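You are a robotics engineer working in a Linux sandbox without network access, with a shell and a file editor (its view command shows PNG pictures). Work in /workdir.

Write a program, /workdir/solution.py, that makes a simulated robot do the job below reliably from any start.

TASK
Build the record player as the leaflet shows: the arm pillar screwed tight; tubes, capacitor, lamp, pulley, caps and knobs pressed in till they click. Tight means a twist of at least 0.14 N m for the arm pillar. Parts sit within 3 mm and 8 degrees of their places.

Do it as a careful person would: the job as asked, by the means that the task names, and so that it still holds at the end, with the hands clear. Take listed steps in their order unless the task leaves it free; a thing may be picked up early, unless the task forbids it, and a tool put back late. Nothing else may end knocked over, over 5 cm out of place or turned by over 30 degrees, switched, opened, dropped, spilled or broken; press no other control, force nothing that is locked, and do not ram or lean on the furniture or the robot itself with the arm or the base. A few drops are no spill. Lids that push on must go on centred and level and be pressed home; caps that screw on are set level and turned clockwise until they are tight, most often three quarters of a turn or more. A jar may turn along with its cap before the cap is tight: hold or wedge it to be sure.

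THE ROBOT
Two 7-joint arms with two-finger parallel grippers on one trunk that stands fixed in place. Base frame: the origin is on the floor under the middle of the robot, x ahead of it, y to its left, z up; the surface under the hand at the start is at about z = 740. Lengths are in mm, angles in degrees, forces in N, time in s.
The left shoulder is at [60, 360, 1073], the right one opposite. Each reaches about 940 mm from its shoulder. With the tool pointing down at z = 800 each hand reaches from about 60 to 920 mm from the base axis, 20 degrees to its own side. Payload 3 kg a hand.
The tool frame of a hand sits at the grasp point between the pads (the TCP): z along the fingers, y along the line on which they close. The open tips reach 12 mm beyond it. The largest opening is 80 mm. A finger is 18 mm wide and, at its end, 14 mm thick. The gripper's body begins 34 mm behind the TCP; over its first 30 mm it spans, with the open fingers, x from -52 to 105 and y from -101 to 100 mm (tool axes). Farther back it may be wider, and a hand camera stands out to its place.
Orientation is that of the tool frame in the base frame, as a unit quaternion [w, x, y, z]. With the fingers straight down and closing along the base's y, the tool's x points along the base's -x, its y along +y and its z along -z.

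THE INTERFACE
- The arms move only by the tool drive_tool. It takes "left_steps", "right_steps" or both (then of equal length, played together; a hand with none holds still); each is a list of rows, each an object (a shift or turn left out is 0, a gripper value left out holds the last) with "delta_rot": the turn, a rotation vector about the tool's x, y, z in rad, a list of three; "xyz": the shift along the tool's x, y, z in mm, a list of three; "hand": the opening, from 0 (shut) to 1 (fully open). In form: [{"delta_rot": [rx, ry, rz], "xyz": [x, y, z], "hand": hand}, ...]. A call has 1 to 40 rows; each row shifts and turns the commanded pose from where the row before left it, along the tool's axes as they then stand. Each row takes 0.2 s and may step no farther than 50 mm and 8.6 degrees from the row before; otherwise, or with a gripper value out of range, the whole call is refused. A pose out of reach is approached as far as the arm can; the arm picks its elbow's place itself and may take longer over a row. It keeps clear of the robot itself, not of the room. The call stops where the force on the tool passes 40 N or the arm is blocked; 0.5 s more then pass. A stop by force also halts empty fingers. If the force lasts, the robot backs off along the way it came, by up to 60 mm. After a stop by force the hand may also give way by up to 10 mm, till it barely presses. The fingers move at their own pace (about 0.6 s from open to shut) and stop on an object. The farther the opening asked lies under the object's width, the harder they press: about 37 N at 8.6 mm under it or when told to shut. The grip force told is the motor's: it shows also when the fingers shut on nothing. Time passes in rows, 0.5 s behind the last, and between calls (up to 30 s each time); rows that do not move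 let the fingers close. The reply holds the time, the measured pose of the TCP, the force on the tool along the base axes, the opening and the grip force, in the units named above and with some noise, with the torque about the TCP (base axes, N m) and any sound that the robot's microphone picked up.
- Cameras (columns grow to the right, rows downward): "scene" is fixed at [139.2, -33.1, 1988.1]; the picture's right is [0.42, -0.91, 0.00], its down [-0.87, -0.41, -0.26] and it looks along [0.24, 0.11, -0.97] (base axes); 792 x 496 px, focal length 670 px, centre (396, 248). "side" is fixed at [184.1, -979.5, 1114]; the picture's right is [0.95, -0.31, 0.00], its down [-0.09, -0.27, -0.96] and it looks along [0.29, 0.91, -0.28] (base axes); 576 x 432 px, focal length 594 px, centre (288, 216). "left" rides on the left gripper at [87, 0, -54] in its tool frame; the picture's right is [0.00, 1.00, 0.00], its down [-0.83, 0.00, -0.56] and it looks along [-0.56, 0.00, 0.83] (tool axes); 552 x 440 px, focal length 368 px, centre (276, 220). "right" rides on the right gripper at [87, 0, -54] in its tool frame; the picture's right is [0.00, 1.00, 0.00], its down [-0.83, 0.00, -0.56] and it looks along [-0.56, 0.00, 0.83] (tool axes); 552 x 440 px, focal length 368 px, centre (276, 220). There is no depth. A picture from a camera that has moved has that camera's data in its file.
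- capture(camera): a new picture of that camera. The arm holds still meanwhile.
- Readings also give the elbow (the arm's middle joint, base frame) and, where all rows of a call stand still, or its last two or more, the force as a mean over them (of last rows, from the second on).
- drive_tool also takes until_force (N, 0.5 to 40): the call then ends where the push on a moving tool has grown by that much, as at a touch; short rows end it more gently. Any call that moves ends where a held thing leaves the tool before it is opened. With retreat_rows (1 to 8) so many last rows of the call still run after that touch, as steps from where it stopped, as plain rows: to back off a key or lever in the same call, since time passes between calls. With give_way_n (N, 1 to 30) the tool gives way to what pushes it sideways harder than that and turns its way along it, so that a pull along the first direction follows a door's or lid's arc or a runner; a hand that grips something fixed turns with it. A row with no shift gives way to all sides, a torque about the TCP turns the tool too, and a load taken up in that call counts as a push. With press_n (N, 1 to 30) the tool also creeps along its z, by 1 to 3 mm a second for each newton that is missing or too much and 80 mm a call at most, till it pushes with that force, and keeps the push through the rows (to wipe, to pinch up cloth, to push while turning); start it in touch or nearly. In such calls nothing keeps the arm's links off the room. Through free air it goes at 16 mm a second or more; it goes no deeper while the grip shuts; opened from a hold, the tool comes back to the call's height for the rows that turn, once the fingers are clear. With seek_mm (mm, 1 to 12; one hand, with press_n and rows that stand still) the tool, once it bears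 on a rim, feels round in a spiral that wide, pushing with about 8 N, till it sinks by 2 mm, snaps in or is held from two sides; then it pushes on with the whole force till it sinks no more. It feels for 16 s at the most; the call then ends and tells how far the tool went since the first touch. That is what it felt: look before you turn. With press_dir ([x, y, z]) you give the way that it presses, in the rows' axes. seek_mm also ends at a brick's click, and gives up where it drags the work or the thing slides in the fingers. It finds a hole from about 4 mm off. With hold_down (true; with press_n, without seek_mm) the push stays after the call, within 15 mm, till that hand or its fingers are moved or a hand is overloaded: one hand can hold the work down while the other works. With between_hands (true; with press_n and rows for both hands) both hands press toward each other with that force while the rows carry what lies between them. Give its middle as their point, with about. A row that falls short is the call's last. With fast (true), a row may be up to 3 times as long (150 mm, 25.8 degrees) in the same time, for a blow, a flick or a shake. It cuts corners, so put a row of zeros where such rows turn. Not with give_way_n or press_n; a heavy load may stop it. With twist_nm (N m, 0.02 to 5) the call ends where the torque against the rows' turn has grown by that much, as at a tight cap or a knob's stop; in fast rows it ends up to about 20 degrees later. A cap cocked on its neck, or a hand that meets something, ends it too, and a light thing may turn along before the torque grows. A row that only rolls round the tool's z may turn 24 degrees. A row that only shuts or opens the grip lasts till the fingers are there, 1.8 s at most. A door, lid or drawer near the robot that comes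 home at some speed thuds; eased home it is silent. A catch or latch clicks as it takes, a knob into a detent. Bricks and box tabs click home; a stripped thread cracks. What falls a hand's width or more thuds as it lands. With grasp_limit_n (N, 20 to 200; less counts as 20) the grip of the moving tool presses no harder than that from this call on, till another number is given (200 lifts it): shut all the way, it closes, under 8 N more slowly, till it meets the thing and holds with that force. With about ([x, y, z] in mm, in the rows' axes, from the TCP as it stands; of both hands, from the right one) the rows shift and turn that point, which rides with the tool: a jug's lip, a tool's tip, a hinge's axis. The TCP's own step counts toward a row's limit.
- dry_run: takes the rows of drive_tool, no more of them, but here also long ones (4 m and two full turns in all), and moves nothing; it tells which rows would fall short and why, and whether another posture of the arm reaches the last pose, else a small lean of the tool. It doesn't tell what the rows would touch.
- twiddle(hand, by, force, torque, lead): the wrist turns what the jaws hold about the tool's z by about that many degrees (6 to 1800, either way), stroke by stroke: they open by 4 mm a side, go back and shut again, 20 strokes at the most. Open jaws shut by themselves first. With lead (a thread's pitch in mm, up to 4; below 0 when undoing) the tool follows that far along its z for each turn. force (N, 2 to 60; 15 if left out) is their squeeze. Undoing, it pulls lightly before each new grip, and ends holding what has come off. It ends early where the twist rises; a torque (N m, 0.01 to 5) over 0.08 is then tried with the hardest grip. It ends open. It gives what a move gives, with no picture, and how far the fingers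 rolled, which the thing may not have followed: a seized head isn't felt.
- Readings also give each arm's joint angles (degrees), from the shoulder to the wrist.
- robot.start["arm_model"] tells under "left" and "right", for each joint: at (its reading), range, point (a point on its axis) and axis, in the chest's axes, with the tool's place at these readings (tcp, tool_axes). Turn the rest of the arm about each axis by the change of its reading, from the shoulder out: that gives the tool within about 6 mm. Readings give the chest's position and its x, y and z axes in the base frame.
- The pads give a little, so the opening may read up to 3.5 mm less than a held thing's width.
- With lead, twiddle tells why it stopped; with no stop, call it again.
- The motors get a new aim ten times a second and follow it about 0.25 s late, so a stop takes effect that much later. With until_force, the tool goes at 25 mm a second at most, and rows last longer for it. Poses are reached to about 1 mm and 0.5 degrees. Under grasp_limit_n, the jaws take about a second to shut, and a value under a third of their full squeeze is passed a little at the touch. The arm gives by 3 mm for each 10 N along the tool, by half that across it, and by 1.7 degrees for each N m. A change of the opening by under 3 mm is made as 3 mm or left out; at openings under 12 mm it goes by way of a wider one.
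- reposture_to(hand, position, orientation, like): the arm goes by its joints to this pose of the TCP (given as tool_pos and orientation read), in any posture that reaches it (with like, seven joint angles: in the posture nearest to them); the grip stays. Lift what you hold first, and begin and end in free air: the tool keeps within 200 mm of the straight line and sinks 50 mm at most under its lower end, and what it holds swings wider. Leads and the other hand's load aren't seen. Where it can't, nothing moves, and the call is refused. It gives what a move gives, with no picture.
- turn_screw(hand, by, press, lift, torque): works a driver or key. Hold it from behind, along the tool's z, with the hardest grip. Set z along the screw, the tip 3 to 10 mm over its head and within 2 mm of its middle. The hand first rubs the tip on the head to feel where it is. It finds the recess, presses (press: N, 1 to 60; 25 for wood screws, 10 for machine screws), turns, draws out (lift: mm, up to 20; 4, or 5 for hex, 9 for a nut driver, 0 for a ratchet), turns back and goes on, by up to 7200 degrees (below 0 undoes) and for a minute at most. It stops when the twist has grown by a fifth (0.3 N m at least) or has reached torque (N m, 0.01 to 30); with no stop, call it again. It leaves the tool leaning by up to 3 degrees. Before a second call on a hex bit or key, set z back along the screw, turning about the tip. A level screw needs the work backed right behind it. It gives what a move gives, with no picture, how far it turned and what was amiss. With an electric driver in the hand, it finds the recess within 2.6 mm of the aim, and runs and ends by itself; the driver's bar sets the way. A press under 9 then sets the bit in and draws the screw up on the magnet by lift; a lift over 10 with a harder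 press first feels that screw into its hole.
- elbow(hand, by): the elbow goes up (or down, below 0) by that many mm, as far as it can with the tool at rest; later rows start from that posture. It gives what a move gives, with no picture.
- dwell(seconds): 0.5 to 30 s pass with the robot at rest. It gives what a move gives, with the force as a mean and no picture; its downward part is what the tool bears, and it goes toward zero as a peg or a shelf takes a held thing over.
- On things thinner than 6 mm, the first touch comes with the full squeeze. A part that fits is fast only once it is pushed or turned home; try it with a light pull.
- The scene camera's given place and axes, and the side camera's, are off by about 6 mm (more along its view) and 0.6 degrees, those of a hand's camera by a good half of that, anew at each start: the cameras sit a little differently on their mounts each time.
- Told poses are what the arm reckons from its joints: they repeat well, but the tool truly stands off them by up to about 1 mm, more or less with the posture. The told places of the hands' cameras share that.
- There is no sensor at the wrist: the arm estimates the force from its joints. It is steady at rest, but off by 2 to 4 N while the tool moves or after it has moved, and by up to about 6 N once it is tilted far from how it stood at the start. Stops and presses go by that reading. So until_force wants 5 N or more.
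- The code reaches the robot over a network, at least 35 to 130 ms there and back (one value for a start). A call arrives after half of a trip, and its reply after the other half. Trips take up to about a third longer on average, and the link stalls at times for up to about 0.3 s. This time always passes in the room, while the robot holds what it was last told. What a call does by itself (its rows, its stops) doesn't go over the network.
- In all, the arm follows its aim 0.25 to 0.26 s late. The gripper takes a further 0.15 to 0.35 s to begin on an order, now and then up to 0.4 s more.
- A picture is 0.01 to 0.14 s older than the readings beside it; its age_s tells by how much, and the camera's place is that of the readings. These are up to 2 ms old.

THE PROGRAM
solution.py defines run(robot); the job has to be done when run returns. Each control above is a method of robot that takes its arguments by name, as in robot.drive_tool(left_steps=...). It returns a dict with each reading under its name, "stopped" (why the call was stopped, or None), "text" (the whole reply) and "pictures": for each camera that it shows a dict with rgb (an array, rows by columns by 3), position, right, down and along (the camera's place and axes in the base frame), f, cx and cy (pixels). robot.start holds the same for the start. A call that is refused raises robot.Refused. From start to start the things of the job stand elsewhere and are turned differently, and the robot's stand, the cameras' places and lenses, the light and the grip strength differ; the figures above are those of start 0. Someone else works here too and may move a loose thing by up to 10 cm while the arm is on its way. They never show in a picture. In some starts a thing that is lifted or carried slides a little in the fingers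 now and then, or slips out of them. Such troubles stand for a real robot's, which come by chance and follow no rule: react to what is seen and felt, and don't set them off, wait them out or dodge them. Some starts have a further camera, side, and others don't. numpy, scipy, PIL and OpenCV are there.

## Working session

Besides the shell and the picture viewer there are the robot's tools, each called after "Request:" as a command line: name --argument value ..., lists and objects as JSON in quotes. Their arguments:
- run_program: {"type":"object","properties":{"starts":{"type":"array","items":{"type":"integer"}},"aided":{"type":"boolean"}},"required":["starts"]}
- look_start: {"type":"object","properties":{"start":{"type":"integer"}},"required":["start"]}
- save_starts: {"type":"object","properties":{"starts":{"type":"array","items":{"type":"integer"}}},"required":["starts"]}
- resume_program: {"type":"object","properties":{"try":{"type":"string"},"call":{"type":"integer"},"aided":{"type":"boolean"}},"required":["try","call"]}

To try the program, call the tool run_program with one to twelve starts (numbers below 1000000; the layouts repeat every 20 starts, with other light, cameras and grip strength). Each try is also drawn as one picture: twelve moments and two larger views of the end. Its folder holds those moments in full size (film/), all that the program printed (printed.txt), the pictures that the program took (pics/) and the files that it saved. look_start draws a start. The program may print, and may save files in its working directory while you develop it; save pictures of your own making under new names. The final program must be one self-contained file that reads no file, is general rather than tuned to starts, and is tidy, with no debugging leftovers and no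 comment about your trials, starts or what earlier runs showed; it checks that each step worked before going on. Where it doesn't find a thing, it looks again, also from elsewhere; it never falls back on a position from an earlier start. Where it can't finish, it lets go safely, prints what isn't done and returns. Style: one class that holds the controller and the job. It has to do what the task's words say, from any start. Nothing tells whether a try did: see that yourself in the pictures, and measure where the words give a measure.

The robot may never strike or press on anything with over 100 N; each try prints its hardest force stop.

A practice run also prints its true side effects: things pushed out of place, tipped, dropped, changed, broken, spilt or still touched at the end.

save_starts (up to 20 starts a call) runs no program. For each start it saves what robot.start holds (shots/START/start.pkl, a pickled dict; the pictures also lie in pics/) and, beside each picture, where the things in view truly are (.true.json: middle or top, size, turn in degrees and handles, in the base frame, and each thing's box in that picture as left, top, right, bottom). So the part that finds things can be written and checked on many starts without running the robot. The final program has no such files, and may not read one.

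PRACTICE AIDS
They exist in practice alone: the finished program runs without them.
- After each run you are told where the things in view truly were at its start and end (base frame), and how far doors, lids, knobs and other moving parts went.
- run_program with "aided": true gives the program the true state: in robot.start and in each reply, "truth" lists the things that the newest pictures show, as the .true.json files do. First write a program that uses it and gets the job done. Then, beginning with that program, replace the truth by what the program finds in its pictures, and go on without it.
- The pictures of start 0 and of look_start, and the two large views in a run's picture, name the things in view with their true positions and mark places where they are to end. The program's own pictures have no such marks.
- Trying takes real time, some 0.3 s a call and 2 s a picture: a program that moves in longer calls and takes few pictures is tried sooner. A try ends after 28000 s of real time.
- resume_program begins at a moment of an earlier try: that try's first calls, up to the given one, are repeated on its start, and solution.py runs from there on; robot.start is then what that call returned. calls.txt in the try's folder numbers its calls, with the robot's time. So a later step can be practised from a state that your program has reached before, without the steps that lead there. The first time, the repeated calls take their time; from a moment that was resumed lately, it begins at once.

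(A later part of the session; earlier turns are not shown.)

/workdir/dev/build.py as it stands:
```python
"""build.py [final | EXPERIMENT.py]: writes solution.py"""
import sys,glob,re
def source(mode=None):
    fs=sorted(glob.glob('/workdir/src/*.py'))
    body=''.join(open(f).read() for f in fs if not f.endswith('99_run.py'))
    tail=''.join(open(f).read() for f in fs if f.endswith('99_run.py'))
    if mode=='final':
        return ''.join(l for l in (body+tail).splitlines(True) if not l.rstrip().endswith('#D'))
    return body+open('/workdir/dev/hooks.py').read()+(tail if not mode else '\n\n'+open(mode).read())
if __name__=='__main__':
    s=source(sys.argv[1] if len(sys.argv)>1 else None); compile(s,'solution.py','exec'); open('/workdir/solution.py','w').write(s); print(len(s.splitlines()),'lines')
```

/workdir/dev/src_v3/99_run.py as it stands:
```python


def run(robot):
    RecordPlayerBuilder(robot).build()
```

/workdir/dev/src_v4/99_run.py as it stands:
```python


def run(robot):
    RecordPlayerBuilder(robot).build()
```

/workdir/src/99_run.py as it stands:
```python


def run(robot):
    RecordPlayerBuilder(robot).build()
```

```bash
cd /workdir; python dev/build.py final; sed -n 1,330p solution.py
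```

```text
2107 lines
"""Builds the record player of the leaflet with two arms and their hand cameras.

Every thing is modelled by a few rods and boxes. The same models serve to find the things in
pictures (by fitting their edges) and to choose grasps and paths that touch nothing else.
Lengths are in mm; angles are in degrees unless they are joint angles or rotation vectors.
"""
import math
from collections import Counter
from contextlib import suppress
from copy import copy
from functools import cache
from itertools import compress, permutations, product
from types import SimpleNamespace as Record

import cv2
import numpy as np
from scipy import ndimage
from scipy.optimize import LinearConstraint, least_squares, milp
from scipy.spatial.transform import Rotation

UP = np.array([0.0, 0.0, 1.0])
TOOL_DOWN = np.diag([-1.0, 1.0, -1.0])

# Colours as they look from above in neutral light.
WHITE = (225, 225, 225)
GREY = (105, 105, 100)
BEIGE = (186, 181, 158)
CREAM = (191, 184, 155)
PAPER = (190, 180, 165)
WINE = (135, 55, 55)
SOCKET = (62, 46, 44)
FOIL = (190, 190, 190)
STEEL = (150, 152, 148)
CHROME = (140, 141, 136)
SILVER = (175, 177, 178)
GLASS = (106, 110, 106)
BLACK = (42, 42, 41)
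COAL = (54, 54, 54)
SLATE = (66, 67, 69)
MAT = (53, 60, 63)
BRASS = (152, 122, 48)
COPPER = (135, 88, 52)
COIL = (138, 103, 52)
BROWN = (98, 71, 56)
RED = (152, 57, 56)
BLUE = (66, 92, 145)
GREEN = (66, 128, 78)


def rod(z0, z1, radius, colour, top_radius=None, hole=0.0, at=(0.0, 0.0)):
    """An upright cylinder or cone, possibly bored."""
    top_radius = radius if top_radius is None else top_radius
    at, widest = np.array(at, float), max(radius, top_radius)
    return Record(round=True, z0=z0, z1=z1, r0=radius, r1=top_radius, hole=hole, at=at,
                  low=np.r_[at - widest, z0], high=np.r_[at + widest, z1], colour=np.log(colour))


def cap(radius, height, bevel, bore, colour):
    """A cylinder with a bevelled top; a bore from below shows as a black core."""
    body = [rod(0, height - bevel, radius, colour), rod(height - bevel, height, radius, colour, radius - 0.75 * bevel)]
    return body + [rod(-0.05, height / 2, bore, BLACK)] * bool(bore)


def box(xs, ys, zs, colour):
    low, high = np.array([xs, ys, zs], float).T
    return Record(round=False, low=low, high=high, colour=np.log(colour))


def fence(at, inner, wall, height, colour):
    """Four walls round a rectangular seat of the given inner half sizes."""
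    (x, y), (a, b) = at, inner
    return [box((x - a - wall, x + a + wall), sorted((y + s * b, y + s * (b + wall))), (0, height), colour)
            for s in (-1, 1)] + \
           [box(sorted((x + s * a, x + s * (a + wall))), (y - b, y + b), (0, height), colour) for s in (-1, 1)]


def turn(axis, degrees):
    return Rotation.from_euler(axis, degrees, degrees=True).as_matrix()


def spin(vector):
    return Rotation.from_rotvec(vector).as_matrix()


def rotvec(matrix):
    return Rotation.from_matrix(matrix).as_rotvec()


def unit(vector):
    return vector / np.maximum(np.linalg.norm(vector, axis=-1, keepdims=True), 1e-9)


DECK_HALF = (121.0, 166.0)
DECK_HEIGHT = 62.0
PIN = (150, 148, 140)


def pin(at, radius, height, foot=0.0):
    """A steel pin with a tapered tip."""
    return [rod(foot, height - 4, radius, PIN, at=at), rod(height - 4, height, radius, PIN, 0.6 * radius, at=at)]


# The chassis, about the middle of its top: x to its back, y to its left.
DECK = [
    box((-121, 121), (-166, 166), (-0.3, 0), BEIGE), box((-121, 121), (-166, 166), (-DECK_HEIGHT, -0.3), WINE),
    rod(0, 8, 15.3, SOCKET, hole=10, at=(96.5, 140.4)), rod(0, 8, 15.3, SOCKET, hole=10, at=(96.5, 90.3)),
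    rod(0, 7, 17.8, SOCKET, hole=12.6, at=(96.5, 36.1)), rod(0, 6, 11.8, SOCKET, hole=6.8, at=(36.2, -60.1)),
    *fence((92.2, -28), (17.9, 21), 2.4, 6.4, PIN), *fence((-50, -122.1), (7.9, 7.9), 3.2, 10, SOCKET),
    *pin((-23.9, 68), 4, 57.5), *pin((-3.05, 28.3), 2.5, 15), rod(0, 3.6, 7, PIN, at=(-23.9, 7.5)),
    *pin((-23.9, 7.5), 2.9, 20.3, 3.6), *pin((-10, -60.1), 3, 14.5), *pin((-56, -60.1), 3, 14.5),
    *pin((-100.1, -60.1), 3, 14.5), rod(0, 14.3, 3.4, PIN, at=(62.6, -121.9))]

# The leaflet's board, about the middle of its lower edge, with z up along it.
LEAFLET_HALF = 211.0
LEAFLET_LEAN = 31.0
LEAFLET = [box((0, 2), (-LEAFLET_HALF, LEAFLET_HALF), (0, 305), PAPER)]
LEAFLET_FOOT = [box((4, 185), (-LEAFLET_HALF - 3, LEAFLET_HALF + 3), (-20, 3), GREY)]

# What lies beyond the table's edges, about the chassis: nothing is sought there, and the arms keep out of it.
SURROUNDINGS = [box((480, 1500), (-1500, 1500), (-800, 1200), GREY), box((-1000, -239), (-1500, 1500), (-800, 1 - DECK_HEIGHT), GREY),
                *[box((-1000, 1500), sorted((740 * side, 1500 * side)), (-800, 1200), GREY) for side in (-1, 1)]]

# Costs by which grasps are chosen: of one that only does for shifting a part, and of laying a part down on the way.
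SHAKY, RELAY = 6.0, 5.0


def grip(width, z0, z1, at=(0.0, 0.0), yaws=(0,), cost=0.0):
    """An upright stretch of a part that the pads can hold, and the headings from which they can."""
    return [Record(width=width, z0=z0, z1=z1, at=np.r_[at, 0.0], yaw=yaw, cost=cost) for yaw in yaws]


def kind(shape, keys, grips=None, lies=None, symmetry=0):
    """A kind of part, about the middle of its underside as it is to stand.

    keys: colour, place and radius of its most telling patches. lies: tilt and height of the origin
    if it comes lying on its side. symmetry: how many ways round it looks alike (0: it is round).
    """
    grips = grips or grip(2 * shape[0].r0, shape[0].z0, shape[0].z1)
    return Record(shape=shape, keys=keys, grips=grips, lies=lies, symmetry=symmetry)


KINDS = {
    "platter": kind([rod(0, 19, 87.5, STEEL), rod(19, 19.2, 85.5, MAT), rod(19, 39.7, 19, STEEL, hole=4.5),
                     *[rod(19.2, 19.3, 30.2 + 9.6 * k, STEEL, hole=27.8 + 9.6 * k) for k in range(6)]],
                    [(STEEL, (0, 0, 35), 18)], grip(38, 20, 39)),
    "tone arm": kind([box((-6, 6), (-132, -10), (1.7, 11), CREAM), rod(0, 11.1, 12, CREAM, hole=3.7),
                      box((-6, 6), (10, 50), (1.8, 7), CREAM), *pin((0, 40), 3, 26.2, 7),
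                      box((-10, 10), (-167.3, -132), (0, 13.6), CREAM), box((-5, 5), (-163, -139.5), (13.6, 14.3), BRASS)],
                     [(BRASS, (0, -151, 14), 6)],
                     grip(12, 1.7, 11, (0, -65), (90, 270)) + grip(12, 1.7, 11, (0, -30), (90, 270), 1.0)
                     + grip(6, 8, 22, (0, 40), range(0, 360, 20), SHAKY), symmetry=1),
    "transformer": kind([box((-19.9, 19.9), (-16.9, 16.9), (0, 4), STEEL), box((-19.9, 19.9), (-7.9, 7.9), (4, 39.5), SLATE),
                         box((-10.1, 10.1), (-16.5, 16.5), (6, 32.1), COIL)], [(SLATE, (0, 0, 30), 14)],
                        grip(39.8, 6, 39, yaws=[90]) + grip(34, 8, 30, cost=0.5), symmetry=2),
    "capacitor": kind([rod(0, 2.5, 9.8, COAL, 11.5), rod(2.5, 8.5, 11.5, COAL), rod(8.5, 10.5, 13.6, BLUE, 15.6),
                       rod(10.5, 54.5, 15.6, BLUE), rod(54.5, 56.3, 15.6, BLUE, 13.7), rod(56.3, 56.9, 13.3, FOIL)],
                      [(BLUE, (0, 0, 33), 17)], grip(31.4, 12, 54), (90, 15.8)),
    "idler wheel": kind([rod(0, 10, 20.6, BLACK, hole=14.1), rod(0, 10.1, 14.1, STEEL, hole=3.5)], [(STEEL, (0, 0, 10), 12)]),
    "tube": kind([rod(0, 9.6, 8.5, GREY), rod(9.6, 25.6, 15.1, COAL), rod(25.6, 60.5, 12.9, GLASS),
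                  rod(60.5, 68.3, 12.9, GLASS, 8.5), rod(68.3, 72.3, 8.5, GLASS, 4.5)],
                 [(COAL, (0, 0, 18), 11), (GLASS, (0, 0, 50), 14)], grip(26.6, 26, 59) + grip(30.4, 10, 25.5), (94, 17.3)),
    "arm pillar": kind([*cap(13.4, 35.9, 1.8, 0, CHROME), rod(35.9, 36, 12.05, SILVER), *pin((0, 0), 2.85, 60, 36)],
                       [(STEEL, (0, 0, 18), 13)], lies=(90, 13.3)),
    "spindle cap": kind(cap(15.9, 15.9, 1.7, 4.6, RED), [(RED, (0, 0, 10), 15)]),
    "speed knob": kind(cap(13.5, 17.8, 2.3, 3.6, BROWN), [(BROWN, (0, 0, 12), 13)]),
    "control knob": kind(cap(11.55, 18.5, 2.4, 3.6, CREAM), [(CREAM, (0, 0, 15), 11)]),
    "bearing": kind([rod(0, 20.9, 10.9, COPPER, hole=4.8)], [(COPPER, (0, 0, 14), 11)]),
    "pivot cap": kind(cap(10.65, 17, 1.5, 3.5, BRASS), [(BRASS, (0, 0, 11), 11)]),
    "pulley": kind(cap(7.9, 17.8, 1.3, 3.1, BRASS), [(BRASS, (0, 0, 11), 8)]),
    "lamp": kind([rod(0, 2.5, 4.6, STEEL, 6.1), rod(2.5, 6.6, 6.1, STEEL), rod(6.6, 15.3, 9, STEEL),
                  rod(15.3, 20.7, 7.8, GREEN, 6.8), rod(20.7, 23.2, 6.8, GREEN, 3.7)],
                 [(GREEN, (0, 0, 19), 5)], grip(18, 6.6, 15.3), (90, 9.0)),
    "arm rest": kind([box((-6.75, 6.75), (-6.75, 6.75), (0, 31.8), COAL), box((-13, 13), (-7, 7), (31.8, 35), COAL),
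                      box((9, 13), (-7, 7), (35, 43.8), COAL), box((-13, -9), (-7, 7), (35, 43.8), COAL)],
                     [(COAL, (0, 0, 28), 11)], grip(14, 12, 35) + grip(26, 32, 43.5, yaws=[90], cost=0.5), symmetry=2),
    "counterweight": kind([rod(0, 14.3, 12, SLATE, hole=3.5)], [(COAL, (0, 0, 9), 11)]),
}


# Parts that look much the same from either end: caps are bored at one end only, rings right through.
CAPS = ("spindle cap", "speed knob", "control knob", "pivot cap", "pulley")
RINGS = ("bearing", "idler wheel", "counterweight")


def step(name, place, entry, yaw=0.0, clicks=False, screws=False, on="chassis", short=0.0, slack=1.8):
    """Where a part ends on the thing that carries it, and the height at which it first meets its pin or socket.

    short: how far above its place the fingers have to let it go, for want of room or of a firm base.
    slack: how far above its place it may be seen and still count as down.
    """
    return Record(name=name, place=np.array(place, float), lead=entry - place[2], yaw=yaw,
                  clicks=clicks, screws=screws, on=on, short=short, slack=slack)


# The leaflet's steps, in their order.
STEPS = [
    step("bearing", (-23.9, 68, 0), 57.5), step("pulley", (-3.05, 28.3, 0), 15, clicks=True),
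    step("idler wheel", (-23.9, 7.5, 3.6), 20.3),
    step("platter", (-23.9, 68, 5), 57.5),
    step("spindle cap", (-23.9, 68, 45), 57.5, clicks=True),
    step("capacitor", (96.5, 36.1, 0), 7, clicks=True), step("tube", (96.5, 90.3, 0), 8, clicks=True),
    step("tube", (96.5, 140.4, 0), 8, clicks=True),
    step("lamp", (36.2, -60.1, 0), 6, clicks=True, short=3.5), step("transformer", (92.2, -28, 0), 6.4, 90),
    step("speed knob", (-10, -60.1, 0), 14.5, clicks=True), step("control knob", (-56, -60.1, 0), 14.5, clicks=True),
    step("control knob", (-100.1, -60.1, 0), 14.5, clicks=True),
    step("arm pillar", (62.6, -121.9, 0), 14.3, screws=True, slack=2.5), step("arm rest", (-50, -122.1, 0), 10, 90),
    step("tone arm", (62.6, -121.9, 36), 60, -90, slack=2.5),
    step("counterweight", (0, 40, 8.5), 26, on="tone arm", short=1.0), step("pivot cap", (62.6, -121.9, 48.3), 60, clicks=True)]

# The pitch of the pillar's thread, and the twist (N m) to which it is tightened: safely above the 0.14 asked for.
THREAD, TWIST = 1.25, 0.25

# How well pictures agree with a part: enough to try no other place or pose, to need no closer look,
# to reach for it, and to think that it may be there at all.
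CERTAIN, CLEAR, DOUBTFUL, FAINT = 0.62, 0.5, 0.32, 0.25

# The share of a part's edges that have to show where its seat is, for it to count as being there.
THERE = 0.47


def mirrored(opening, pieces):
    """Boxes on both fingers; their y counts outward from the pad's face."""
    return [box(xs, sorted(side * (opening / 2 + y) for y in ys), zs, colour) for xs, ys, zs, colour in pieces for side in (-1, 1)]


# A finger as the hand's camera sees it (pad, plate and slanting stem), and the room that it takes.
STEM = [((-9, 9), (8.2, 18), (-11, -6.8), WHITE), ((-9.5, 9.5), (10, 22), (-17, -11), WHITE),
        ((-10.5, 10.5), (12, 26), (-36, -17), WHITE)]
FINGER_SEEN = [((-7.5, 9.1), (-0.4, 9.3), (-6.5, 9.05), BLACK), ((-7, 9), (9.3, 14.4), (-6.8, 9.05), WHITE)] + STEM
TIP = 12.0


def fingertip(inward=0.0, around=0.0):
    """The room that a fingertip takes, with some more toward the other finger and round its edges."""
    return [((-9 - around, 9 + around), (-inward, 14.5), (-6.8 - around, TIP + around), BLACK)]


# The gripper's body, the box on its back, the camera with its stalk, and the wrist.
HAND = [box((-17.5, 17.5), (-103, 103), (-60, -34), STEEL), box((-31, 31), (-103, 103), (-104, -60), STEEL),
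        box((-52, -28), (-17, 17), (-82, -46.5), STEEL), box((84, 95), (-14, 14), (-56, -50), BLACK),
        box((74, 100), (-14, 14), (-62, -56), BLACK), box((74, 107), (-14, 14), (-81, -63), BLACK),
        box((30, 76), (-10, 10), (-95, -66), BLACK),
        rod(-175, -104, 46, STEEL), box((-25, 25), (40, 93), (-155, -113), STEEL)]

# Balls round the arm: the joint whose point they hang on, whose axis they lie along, how far, and their radii.
ARM_BALLS = [(6, 6, 90, 52), (6, 6, 125, 52), (4, 5, 0, 62), (4, 5, 55, 58), (4, 5, -55, 58),
             (4, 4, 90, 85), (4, 4, 180, 80), (4, 4, 270, 72), (3, 3, 0, 100)]

# How far the robot keeps a wrist from the upright through the other shoulder.
SHOULDER_ROOM = 245.0

NEAT_POSTURE = np.radians([0, 20, 0, 110, 0, 55, 0])

# How high the hand waits above a grasp for its first and second look, and the room beside each pad.
HOVER, NEAR = 85.0, 30.0
GAP = 3.0

# The cost of passing anything with less than a margin beside and a height above it: margin, height, cost.
FINGER_ROOM = [(1, 0.7, np.inf), (2, 0.7, 2.5), (3, 1.2, 0.8), (5, 0.7, 0.6), (8, 0.7, 0.3)]
HAND_ROOM = [(2, 2.0, np.inf), (3, 3.0, 1.5), (5, 5.0, 1.0), (8, 8.0, 0.6), (12, 12.0, 0.3)]

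# Steps of a row (mm) for carrying a part, for going where something might stand, and for meeting what does.
CARRYING, CAUTIOUS, GENTLE = 12.0, 2.4, 1.0

# How far a carried part and its hand keep from everything.
LEEWAY = 16.0

# How far the arm gives (mm for each N) along the tool's axes.
GIVE = np.array([0.15, 0.15, 0.3])

# How many moves and recoveries a step may take before it is given up; a time when nothing could even be tried counts for more.
TRIES = 32


class RecordPlayerBuilder:
    """The controller and the job. A move that doesn't go as planned raises RuntimeError."""

    def __init__(self, robot):
        self.robot, self.heard = robot, ""
        self.troubles = (RuntimeError, ValueError, robot.Refused)
        self.arms = [self.read_arm("left", 1), self.read_arm("right", -1)]
        self.absorb(robot.start)
        for arm in self.arms:
            arm.camera = self.read_camera(arm)
            arm.rest = self.postures(arm, np.array([[330.0, 500.0 * arm.sign, 1260.0]]), turn("y", 10)[None] @ TOOL_DOWN)[0][0]
        self.columns = [Record(shape=[rod(-400, 90, 100, STEEL)], p=arm.points[0], R=np.eye(3)) for arm in self.arms]
        self.table = 740.0
        self.deck = self.leaflet = None
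        self.surroundings, self.loose, self.built, self.ghosts = [], [], [], []
        self.attempt = self.mishap = None
        self.failures, self.doubts = [], []
        self.hand_skin = self.skin(HAND, 6.0)

    def things(self, but=None):
        known = [self.deck, self.leaflet] + self.loose + self.built
        return [thing for thing in known if thing is not None and thing is not but]

    # ------------------------------------------------------------------ models in pictures

    @staticmethod
    def cast_solid(solid, eye, rays):
        """Where rays from the eye first meet a solid: distances (inf for a miss) and normals."""
        rays = np.where(np.abs(rays) < 1e-9, 1e-9, rays)
        if not solid.round:
            one, other = (solid.low - eye) / rays, (solid.high - eye) / rays
            entry = np.minimum(one, other)
            depth = entry.max(1)
            depth[(depth > np.maximum(one, other).min(1)) | (depth < 0)] = np.inf
            return depth, -np.sign(rays) * np.eye(3)[entry.argmax(1)]
        start, flat = eye[:2] - solid.at, rays[:, :2]
        taper = (solid.r1 - solid.r0) / (solid.z1 - solid.z0)
        height, radius = (solid.z1, solid.r1) if eye[2] > solid.z0 else (solid.z0, solid.r0)
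        depth = (height - eye[2]) / rays[:, 2]
        off = np.hypot(*(start + depth[:, None] * flat).T)
        depth[(off > radius) | (off < solid.hole) | (depth < 0)] = np.inf
        normal = np.outer(-np.sign(rays[:, 2]), UP)
        walls = [(solid.r0, taper, 1)] + ([(solid.hole, 0.0, -1)] if solid.hole else [])
        for radius, slope, side in walls:
            level = radius + slope * (eye[2] - solid.z0)
            a = (flat ** 2).sum(1) - (slope * rays[:, 2]) ** 2 + 1e-12
            b = flat @ start - level * slope * rays[:, 2]
            square = b * b - a * (start @ start - level * level)
            t = (-b - side * np.sqrt(np.maximum(square, 0))) / a
            z = eye[2] + t * rays[:, 2]
            hit = (square > 0) & (t > 0) & (t < depth) & (z >= solid.z0) & (z <= solid.z1)
            depth[hit] = t[hit]
            normal[hit, :2] = side * unit(start + t[hit, None] * flat[hit])
            normal[hit, 2] = -slope
        return depth, unit(normal)
```

```bash
cd /workdir; sed -n 330,640p solution.py
```

```text
    @staticmethod
    def may_hit(low, high, eye, rays):
        """Which rays pass through the ball round a box."""
        towards = (low + high) / 2 - eye
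        return towards @ towards - np.maximum(rays @ towards, 0) ** 2 < (high - low) @ (high - low) / 4 + 1

    def cast(self, view, pixels, things):
        """What pixels should show: depth, log colour and the index of the thing (-1 for the table)."""
        rays = self.rays(view, pixels)
        depth = (self.table - view.p[2]) / np.minimum(rays[:, 2], -1e-6)
        colour = np.tile(np.log(GREY), (len(rays), 1))
        index = np.full(len(rays), -1)
        for number, thing in enumerate(things):
            eye, local = (view.p - thing.p) @ thing.R, rays @ thing.R
            reached = np.flatnonzero(self.may_hit(*self.bounds(thing.shape), eye, local))
            for solid in thing.shape if len(reached) else ():
                near = reached[self.may_hit(solid.low, solid.high, eye, local[reached])]
                if len(near):
                    found, normal = self.cast_solid(solid, eye, local[near])
                    first = found < depth[near]
                    near = near[first]
                    shade = np.log(0.6 + 0.4 * np.maximum(normal[first] @ thing.R[2], -0.3))
                    depth[near], index[near] = found[first], number
                    colour[near] = solid.colour + shade[:, None]
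        return depth, colour, index

    @staticmethod
    def bounds(shape):
        return np.min([solid.low for solid in shape], 0), np.max([solid.high for solid in shape], 0)

    def middle(self, part):
        return part.p + part.R @ np.mean(self.bounds(part.shape), 0)

    @staticmethod
    def rays(view, pixels):
        return unit(np.c_[(pixels - view.centre) / view.f, np.ones(len(pixels))] @ view.R.T)

    @staticmethod
    def project(view, points):
        local = (points - view.p) @ view.R
        return view.centre + view.f * local[..., :2] / np.maximum(local[..., 2:], 1.0)

    @staticmethod
    def in_frame(view, pixels, border=0):
        size = np.array(view.rgb.shape[1::-1]) - 1
        return ((pixels >= border) & (pixels <= size - border)).all(-1)

    @staticmethod
    def sample(image, pixels):
        grid = np.asarray(pixels, np.float32)
        return cv2.remap(image, grid.reshape(len(grid), -1, 2), None, cv2.INTER_LINEAR,
                         borderMode=cv2.BORDER_REPLICATE).reshape(grid.shape[:-1] + image.shape[2:])

    @staticmethod
    def slopes(view):
        """How the picture's colours change along its rows and down its columns, relative to their brightness."""
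        blurred = cv2.GaussianBlur(view.rgb, (0, 0), 0.8)
        return [cv2.Sobel(blurred, -1, *order, scale=0.25) / (view.smooth + np.float32(8)) for order in ((1, 0), (0, 1))]

    @staticmethod
    def outline(shape, eye, step):
        """Points and tangents along a shape's edges and along its contours as seen from the eye."""
        points, tangents, lines = [], [], []
        for s in shape:
            if not s.round:
                for axis in range(3):
                    for corner in np.ndindex(2, 2):
                        start = np.where(np.insert(corner, axis, 0), s.high, s.low)
                        lines.append((start, np.where(np.arange(3) == axis, s.high, start)))
                continue
            for z, r in ((s.z0, s.r0), (s.z1, s.r1), (s.z0, s.hole), (s.z1, s.hole)):
                if r:
                    angle = np.linspace(0, 2 * np.pi, max(8, int(2 * np.pi * r / step)), endpoint=False)
                    cos, sin = np.cos(angle), np.sin(angle)
                    points.append(np.c_[s.at[0] + r * cos, s.at[1] + r * sin, np.full(len(cos), z)])
                    tangents.append(np.c_[-sin, cos, 0 * cos])
            away = eye[:2] - s.at
            level = (s.r0 + (s.r1 - s.r0) * (eye[2] - s.z0) / (s.z1 - s.z0)) / (np.hypot(*away) + 1e-9)
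            for side in (-1, 1) if abs(level) < 1 else ():
                angle = math.atan2(away[1], away[0]) + side * math.acos(level)
                out = np.array([math.cos(angle), math.sin(angle)])
                lines.append((np.r_[s.at + s.r0 * out, s.z0], np.r_[s.at + s.r1 * out, s.z1]))
        for start, end in lines:
            count = int(np.linalg.norm(end - start) / step + 0.5)
            if count:
                points.append(start + np.outer((np.arange(count) + 0.5) / count, end - start))
                tangents.append(np.tile(unit(end - start), (count, 1)))
        return np.vstack(points), np.vstack(tangents)

    def edges(self, view, thing, others, spacing=3.0):
        """The thing's visible edges: points, pixels, normals and the colour step across each."""
        eye = (view.p - thing.p) @ thing.R
        low, high = self.bounds(thing.shape)
        step = spacing * np.linalg.norm(eye - (low + high) / 2) / view.f
        local, tangents = self.outline(thing.shape, eye, step)
        points = local @ thing.R.T + thing.p
        pixels = self.project(view, points)
        along = unit(self.project(view, points + 0.1 * tangents @ thing.R.T) - pixels)
        normals = np.c_[-along[:, 1], along[:, 0]]
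        keep = np.flatnonzero(self.in_frame(view, pixels, 3))
        probes = pixels[keep] + np.array([0, 0.7, -0.7])[:, None, None] * normals[keep]
        depth, colour, index = self.cast(view, probes.reshape(-1, 2), [thing] + others)
        colour, index = colour.reshape(3, -1, 3), index.reshape(3, -1)
        contrast = colour[1] - colour[2]
        plain = np.linalg.norm(contrast, axis=1) > 0.4
        faint = ~plain & (index[1] != index[2])
        contrast[faint] = 1.0
        seen = depth[:len(keep)] > np.linalg.norm(points[keep] - view.p, axis=1) - 1.0
        seen &= (plain | faint) & (index[1:] == 0).any(0)
        keep = keep[seen]
        return Record(index=keep, points=points[keep], pixels=pixels[keep], normals=normals[keep],
                      contrast=unit(contrast[seen]), faint=faint[seen])

    @staticmethod
    def response(gradient, edges):
        """How strongly colour gradients (edge, trial, colour) agree with the edges' expected steps."""
        strength = np.einsum("ntc,nc->nt", gradient, edges.contrast)
        return np.where(edges.faint[:, None], 0.7 * np.abs(strength), strength)

    def match(self, view, edges, reach):
        """For each model edge, the offset of the picture's edge along its normal, and its strength."""
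        offsets = np.arange(-reach - 0.5, reach + 0.6, 0.5)
        line = edges.pixels[:, None] + offsets[:, None] * edges.normals[:, None]
        half = 0.6 * edges.normals[:, None]
        ahead, behind = self.sample(view.rgb, line + half), self.sample(view.rgb, line - half)
        mean = self.sample(view.smooth, edges.pixels)[:, None] + 8.0
        strength = self.response((ahead - behind) / mean, edges)
        middle = strength[:, 1:-1]
        peak = (middle >= strength[:, :-2]) & (middle > strength[:, 2:])
        merit = peak * np.sqrt(np.clip(middle, 0, 0.6)) * np.exp(-0.5 * (offsets[1:-1] / reach) ** 2)
        best, rows = merit.argmax(1) + 1, np.arange(len(line))
        before, top, after = (strength[rows, best + k] for k in (-1, 0, 1))
        shift = 0.25 * (before - after) / np.minimum(before - 2 * top + after, -1e-6)
        top = np.minimum(top, np.where(edges.faint, 0.13, 1.0)) * (merit.max(1) > 0)
        return offsets[best] + np.clip(shift, -0.25, 0.25), top

    def mismatch(self, view, thing, others, reach):
        """The offsets and strengths of a thing's edges, and how they change as it shifts and turns."""
        edges = self.edges(view, thing, others)
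        if not len(edges.pixels):
            return np.zeros(0), np.zeros(0), np.zeros((0, 3)), np.zeros((0, 3))
        local = (edges.points - view.p) @ view.R
        slant = (edges.normals * local[:, :2]).sum(1) / local[:, 2]
        push = np.c_[edges.normals, -slant] * view.f / local[:, 2:] @ view.R.T
        return *self.match(view, edges, reach), push, edges.points

    @staticmethod
    def solve(rows, offset, strength, reach, sofar):
        """The step that best removes the offsets, heedless of stray ones, and the share of edges that then fit."""
        trust, step = np.clip((strength - 0.05) / 0.25, 0, 1), np.zeros(len(sofar))
        for width in reach * np.array([1, 0.6, 0.4, 0.3, 0.3]):
            weight = trust / (1 + ((offset - rows @ step) / width) ** 2) ** 2
            step = np.linalg.solve(rows.T @ (rows * weight[:, None]) + np.eye(len(step)), rows.T @ (weight * offset) - sofar)
        fits = np.clip(strength / 0.15, 0, 1) * (np.abs(offset - rows @ step) < 1.2)
        return step, float(fits.sum() / max(len(fits), 1))

    def fit(self, views, thing, others, freedom, reaches=(6, 3, 2, 1.5), axes=np.eye(3), pivot=None):
        """Moves the thing till its edges lie on those of the pictures; gives the share that do.

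        freedom: how far it may be expected to shift (mm) and turn (degrees) along each of the axes.
        """
        basis = np.kron(np.eye(2), axes) * np.r_[freedom[:3], np.radians(freedom[3:])]
        pivot = thing.p if pivot is None else pivot
        total, share = np.zeros(6), 0.0
        for reach in reaches:
            found = [self.mismatch(view, thing, others + [view.fingers], reach) for view in views]
            offset, strength, push, points = map(np.concatenate, zip(*found))
            step, share = self.solve(np.c_[push, np.cross(points - pivot, push)] @ basis, offset, strength, reach, total)
            total += step
            shift, rotation = (basis @ step)[:3], spin((basis @ step)[3:])
            thing.p, thing.R, pivot = pivot + shift + rotation @ (thing.p - pivot), rotation @ thing.R, pivot + shift
        return share

    # ------------------------------------------------------------------ finding things

    def mosaic(self, views, height, hidden):
        """A map of how far a level plane looks lighter and warmer than the table, 4 mm to the cell."""
        grid = np.stack(np.meshgrid(np.arange(150, 1200, 4.0), np.arange(-800, 800, 4.0), [height], indexing="ij"), -1)[:, :, 0]
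        total, count = np.zeros(grid.shape[:2]), np.zeros(grid.shape[:2])
        for view in views:
            bare = self.expect(view, hidden)[1] < 0
            seen = np.log(view.rgb + 8)
            light, warm = seen.mean(2), seen[..., 0] - seen[..., 2]
            greyest = bare & (warm < np.percentile(warm[bare], 35)) & (light > np.percentile(light[bare], 15))
            pale = np.clip((light - np.median(light[greyest]) - 0.1) / 0.25, 0, 1)
            pale *= np.clip((warm - np.median(warm[greyest]) - 0.01) / 0.05, 0, 1)
            pixels = self.project(view, grid)
            shown = self.in_frame(view, pixels) & (self.sample(bare.astype(np.float32), pixels) > 0.99)
            total += shown * self.sample(pale.astype(np.float32), pixels)
            count += shown
        return grid, ((total - count / 2) / np.maximum(count, 1)).astype(np.float32)

    def find_patches(self, views, middle, span, light, dark, yaws, hidden):
        """The turns and places round a middle at which one rectangle looks light and the rest of a larger one dark."""
        grid, pale = self.mosaic(views, middle[2], hidden)
        cells = np.stack(np.meshgrid(*[np.arange(-260, 261, 4.0)] * 2, [0.0], indexing="ij"), -1)[:, :, 0]
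        scores = []
        for yaw in yaws:
            local = (cells @ turn("z", yaw))[..., :2]
            inner, outer = (((local >= low) & (local <= high)).all(-1) for low, high in (light, dark))
            kernel = inner / inner.sum() - (outer & ~inner) / (outer & ~inner).sum()
            scores.append(cv2.filter2D(pale, -1, kernel.astype(np.float32), borderType=cv2.BORDER_CONSTANT))
        best, turns = np.max(scores, 0), np.argmax(scores, 0)
        peaks = np.argwhere((best == ndimage.maximum_filter(best, 9)) & (np.abs(grid - middle)[..., :2] < span).all(-1))
        peaks = sorted(map(tuple, peaks), key=lambda cell: -best[cell])[:5]
        return [(yaws[turns[cell]], grid[cell]) for cell in peaks]

    def find_deck(self, views):
        half = np.array(DECK_HALF)
        for yaw, place in self.find_patches(views, [600, 0, self.table + DECK_HEIGHT], (350, 500), (-half, half),
                                            (-half - 20, half + 20), range(-90, 90, 3), []):
            ways = [Record(name="chassis", shape=DECK, p=place, R=turn("z", yaw + more)) for more in (0, 180)]
            shown = [view for view in views if self.in_frame(view, self.project(view, place), -50)]
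            shares = [np.mean([self.fit([view], copy(deck), [], (6, 6, 3, 0.3, 0.3, 2), (14, 10, 6, 3, 2)) for view in shown] or [0])
                      for deck in ways]
            if max(shares) > 0.5:
                deck = ways[int(np.argmax(shares))]
                self.fit(shown, deck, [], (6, 6, 2, 0, 0, 2), (10, 6, 4))
                return deck
        return None

    def find_leaflet(self, views):
        """The leaflet that leans behind the chassis."""
        def best(starts):
            boards = [(Record(name="leaflet", shape=LEAFLET, p=place + aside * R[:, 1], R=R @ turn("y", LEAFLET_LEAN)), R)
                      for place, R, asides in starts for aside in asides]
            shares = [self.fit(views, board, [self.deck], (6, 15, 0.5, 0, 1, 2), (14, 10, 6, 3, 2), R) for board, R in boards]
            return boards[np.argmax(shares)][0] if max(shares, default=0) > 0.3 else None

        half = LEAFLET_HALF
        patches = self.find_patches(views, self.deck.p + [260, 0, -DECK_HEIGHT], (130, 250), ((0, -half), (30, half)),
                                    ((-25, -half - 30), (30, half + 30)), range(-30, 31, 2), [self.deck])
        board = best((place, turn("z", yaw), (0, -25, 25)) for yaw, place in patches)
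        return board and best([(board.p, self.heading(board), range(-150, 151, 15))])

    @staticmethod
    def heading(thing):
        """Level axes that face the way a thing does."""
        return turn("z", np.degrees(np.arctan2(thing.R[1, 0], thing.R[0, 0])))

    def expect(self, view, things):
        """The picture that the known things and the fingers should give: log colours and indices."""
        height, width = view.rgb.shape[:2]
        pixels = np.stack(np.meshgrid(np.arange(1.5, width, 4), np.arange(1.5, height, 4)), -1)
        _, colour, index = self.cast(view, pixels.reshape(-1, 2), things + [view.fingers])
        colour, index = colour.reshape(*pixels.shape[:2], 3), index.reshape(pixels.shape[:2])
        return [cv2.resize(image.astype(np.float32), (width, height), interpolation=cv2.INTER_NEAREST) for image in (colour, index)]

    def balance(self, view, things):
        """Takes the light's strength and tint out of a picture, and marks what the known things don't or can't explain."""
        seen, (expected, index) = np.log(view.rgb + 8), self.expect(view, things + self.surroundings)
        flat = cv2.erode((np.abs(cv2.Laplacian(expected[..., 0], -1)) < 1e-3).astype(np.uint8), np.ones((7, 7))) > 0
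        bare = flat & ((index < 0) | np.isclose(expected[..., 0], math.log(BEIGE[0]), atol=0.01))
        gain = cv2.GaussianBlur(seen, (0, 0), 0.8) - expected
        local = np.median(gain[bare], 0) if bare.any() else np.zeros(3)
        for slack, size in ((0.3, 60), (0.15, 30), (0.1, 20)):
            weight = (bare * self.likeness(gain - local, np.zeros(3), 0.08, slack)).astype(np.float32)[::4, ::4, None] + 1e-4
            small = np.concatenate([(gain - local)[::4, ::4] * (weight - 1e-4), weight], 2).astype(np.float32)
            small = cv2.GaussianBlur(small, (0, 0), size / 4)
            local = local + cv2.resize(small[..., :3] / (small[..., 3:] + 0.01), seen.shape[1::-1])
        view.plain = (gain - local + expected).astype(np.float32)
        light = seen.mean(2)
        glints = cv2.GaussianBlur(np.clip(light - cv2.medianBlur(light, 5) - 0.08, 0, 0.2), (0, 0), 3) / 0.012
        mat = np.isclose(expected[..., 0], math.log(MAT[0]), atol=0.01).astype(np.uint8)
        ringed = cv2.erode(cv2.dilate(mat, np.ones((15, 15))), np.ones((21, 21)))
        odd = bare * np.clip(1 - self.likeness(gain - local, np.zeros(3), 0.1, 0.22) + glints, 0, 1)
        view.odd = np.maximum(odd, 0.7 * ringed).astype(np.float32)
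        view.expected = expected
        view.on_chassis = np.isin(index, [k for k, thing in enumerate(things) if thing is self.deck or hasattr(thing, "step")])

    @staticmethod
    def likeness(seen, colour, hue_slack=None, light_slack=0.4):
        """How alike log colours are, from 0 to 1."""
        gap = seen - colour
        light = gap.mean(-1)
        if hue_slack is None:
            hue_slack = 0.09 + 0.25 * np.linalg.norm(colour - colour.mean(-1, keepdims=True), axis=-1)
        return np.exp(-0.5 * (((gap - light[..., None]) ** 2).sum(-1) / hue_slack ** 2 + (light / light_slack) ** 2))

    def seeds(self, views, name):
        """Pixels at which a key patch of a part may lie, the likeliest first."""
        seeds = []
        for view, key in product(views, KINDS[name].keys):
            colour, size = np.log(key[0]), key[2] * view.f / (view.p[2] - self.table) * max(-view.R[2, 2], 0.7)
            usual = cv2.dilate(self.likeness(view.expected, colour, None, 0.7).astype(np.float32), np.ones((13, 13)))
            odd = np.maximum(view.odd, view.on_chassis * np.clip(1 - 4 * usual, 0, 1))
            if name == "platter":
                odd = cv2.morphologyEx(odd, cv2.MORPH_CLOSE, np.ones((int(3 * size),) * 2))
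            like = (odd * self.likeness(view.plain, colour)).astype(np.float32)
            blob = cv2.GaussianBlur(like, (0, 0), 0.6 * size) - 0.8 * cv2.GaussianBlur(like, (0, 0), 1.5 * size)
            peaks = np.argwhere((blob == ndimage.maximum_filter(blob, int(2 * size) | 1)) & (blob > 0.07))
            seeds += [Record(merit=blob[peak], pixel=np.array(peak[::-1], float), view=view, key=key)
                      for peak in sorted(map(tuple, peaks), key=lambda peak: -blob[peak])[:4]]
        return sorted(seeds, key=lambda seed: -seed.merit)

    def sightings(self, seeds, others):
        """The seeds that other pictures bear out best, each with the point at which they meet."""
        eyes, merits = np.array([seed.view.p for seed in seeds]), np.array([seed.merit for seed in seeds])
        rays, heights = np.vstack([self.rays(seed.view, seed.pixel[None]) for seed in seeds]), self.table + np.arange(4, 170, 2.0)
        for seed, eye, ray in zip(seeds, eyes, rays):
            points = eye + np.outer((heights - eye[2]) / min(ray[2], -0.1), ray)
            misses = np.linalg.norm(np.cross(points[:, None] - eyes, rays), axis=2) / seed.key[2]
            votes = np.exp(-2 * misses ** 2) @ (merits * [other.key is seed.key and other.view is not seed.view for other in seeds])
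            votes *= self.distance(points, others + self.surroundings) > 0
            seed.point, seed.votes = points[votes.argmax()], votes.max() * seed.merit
        chosen = []
        for seed in sorted(seeds, key=lambda seed: -seed.votes):
            if seed.votes > 0.004 and sum(np.linalg.norm(seed.point - other.point) < 25 for other in chosen) < 2:
                chosen.append(seed)
        return chosen
```

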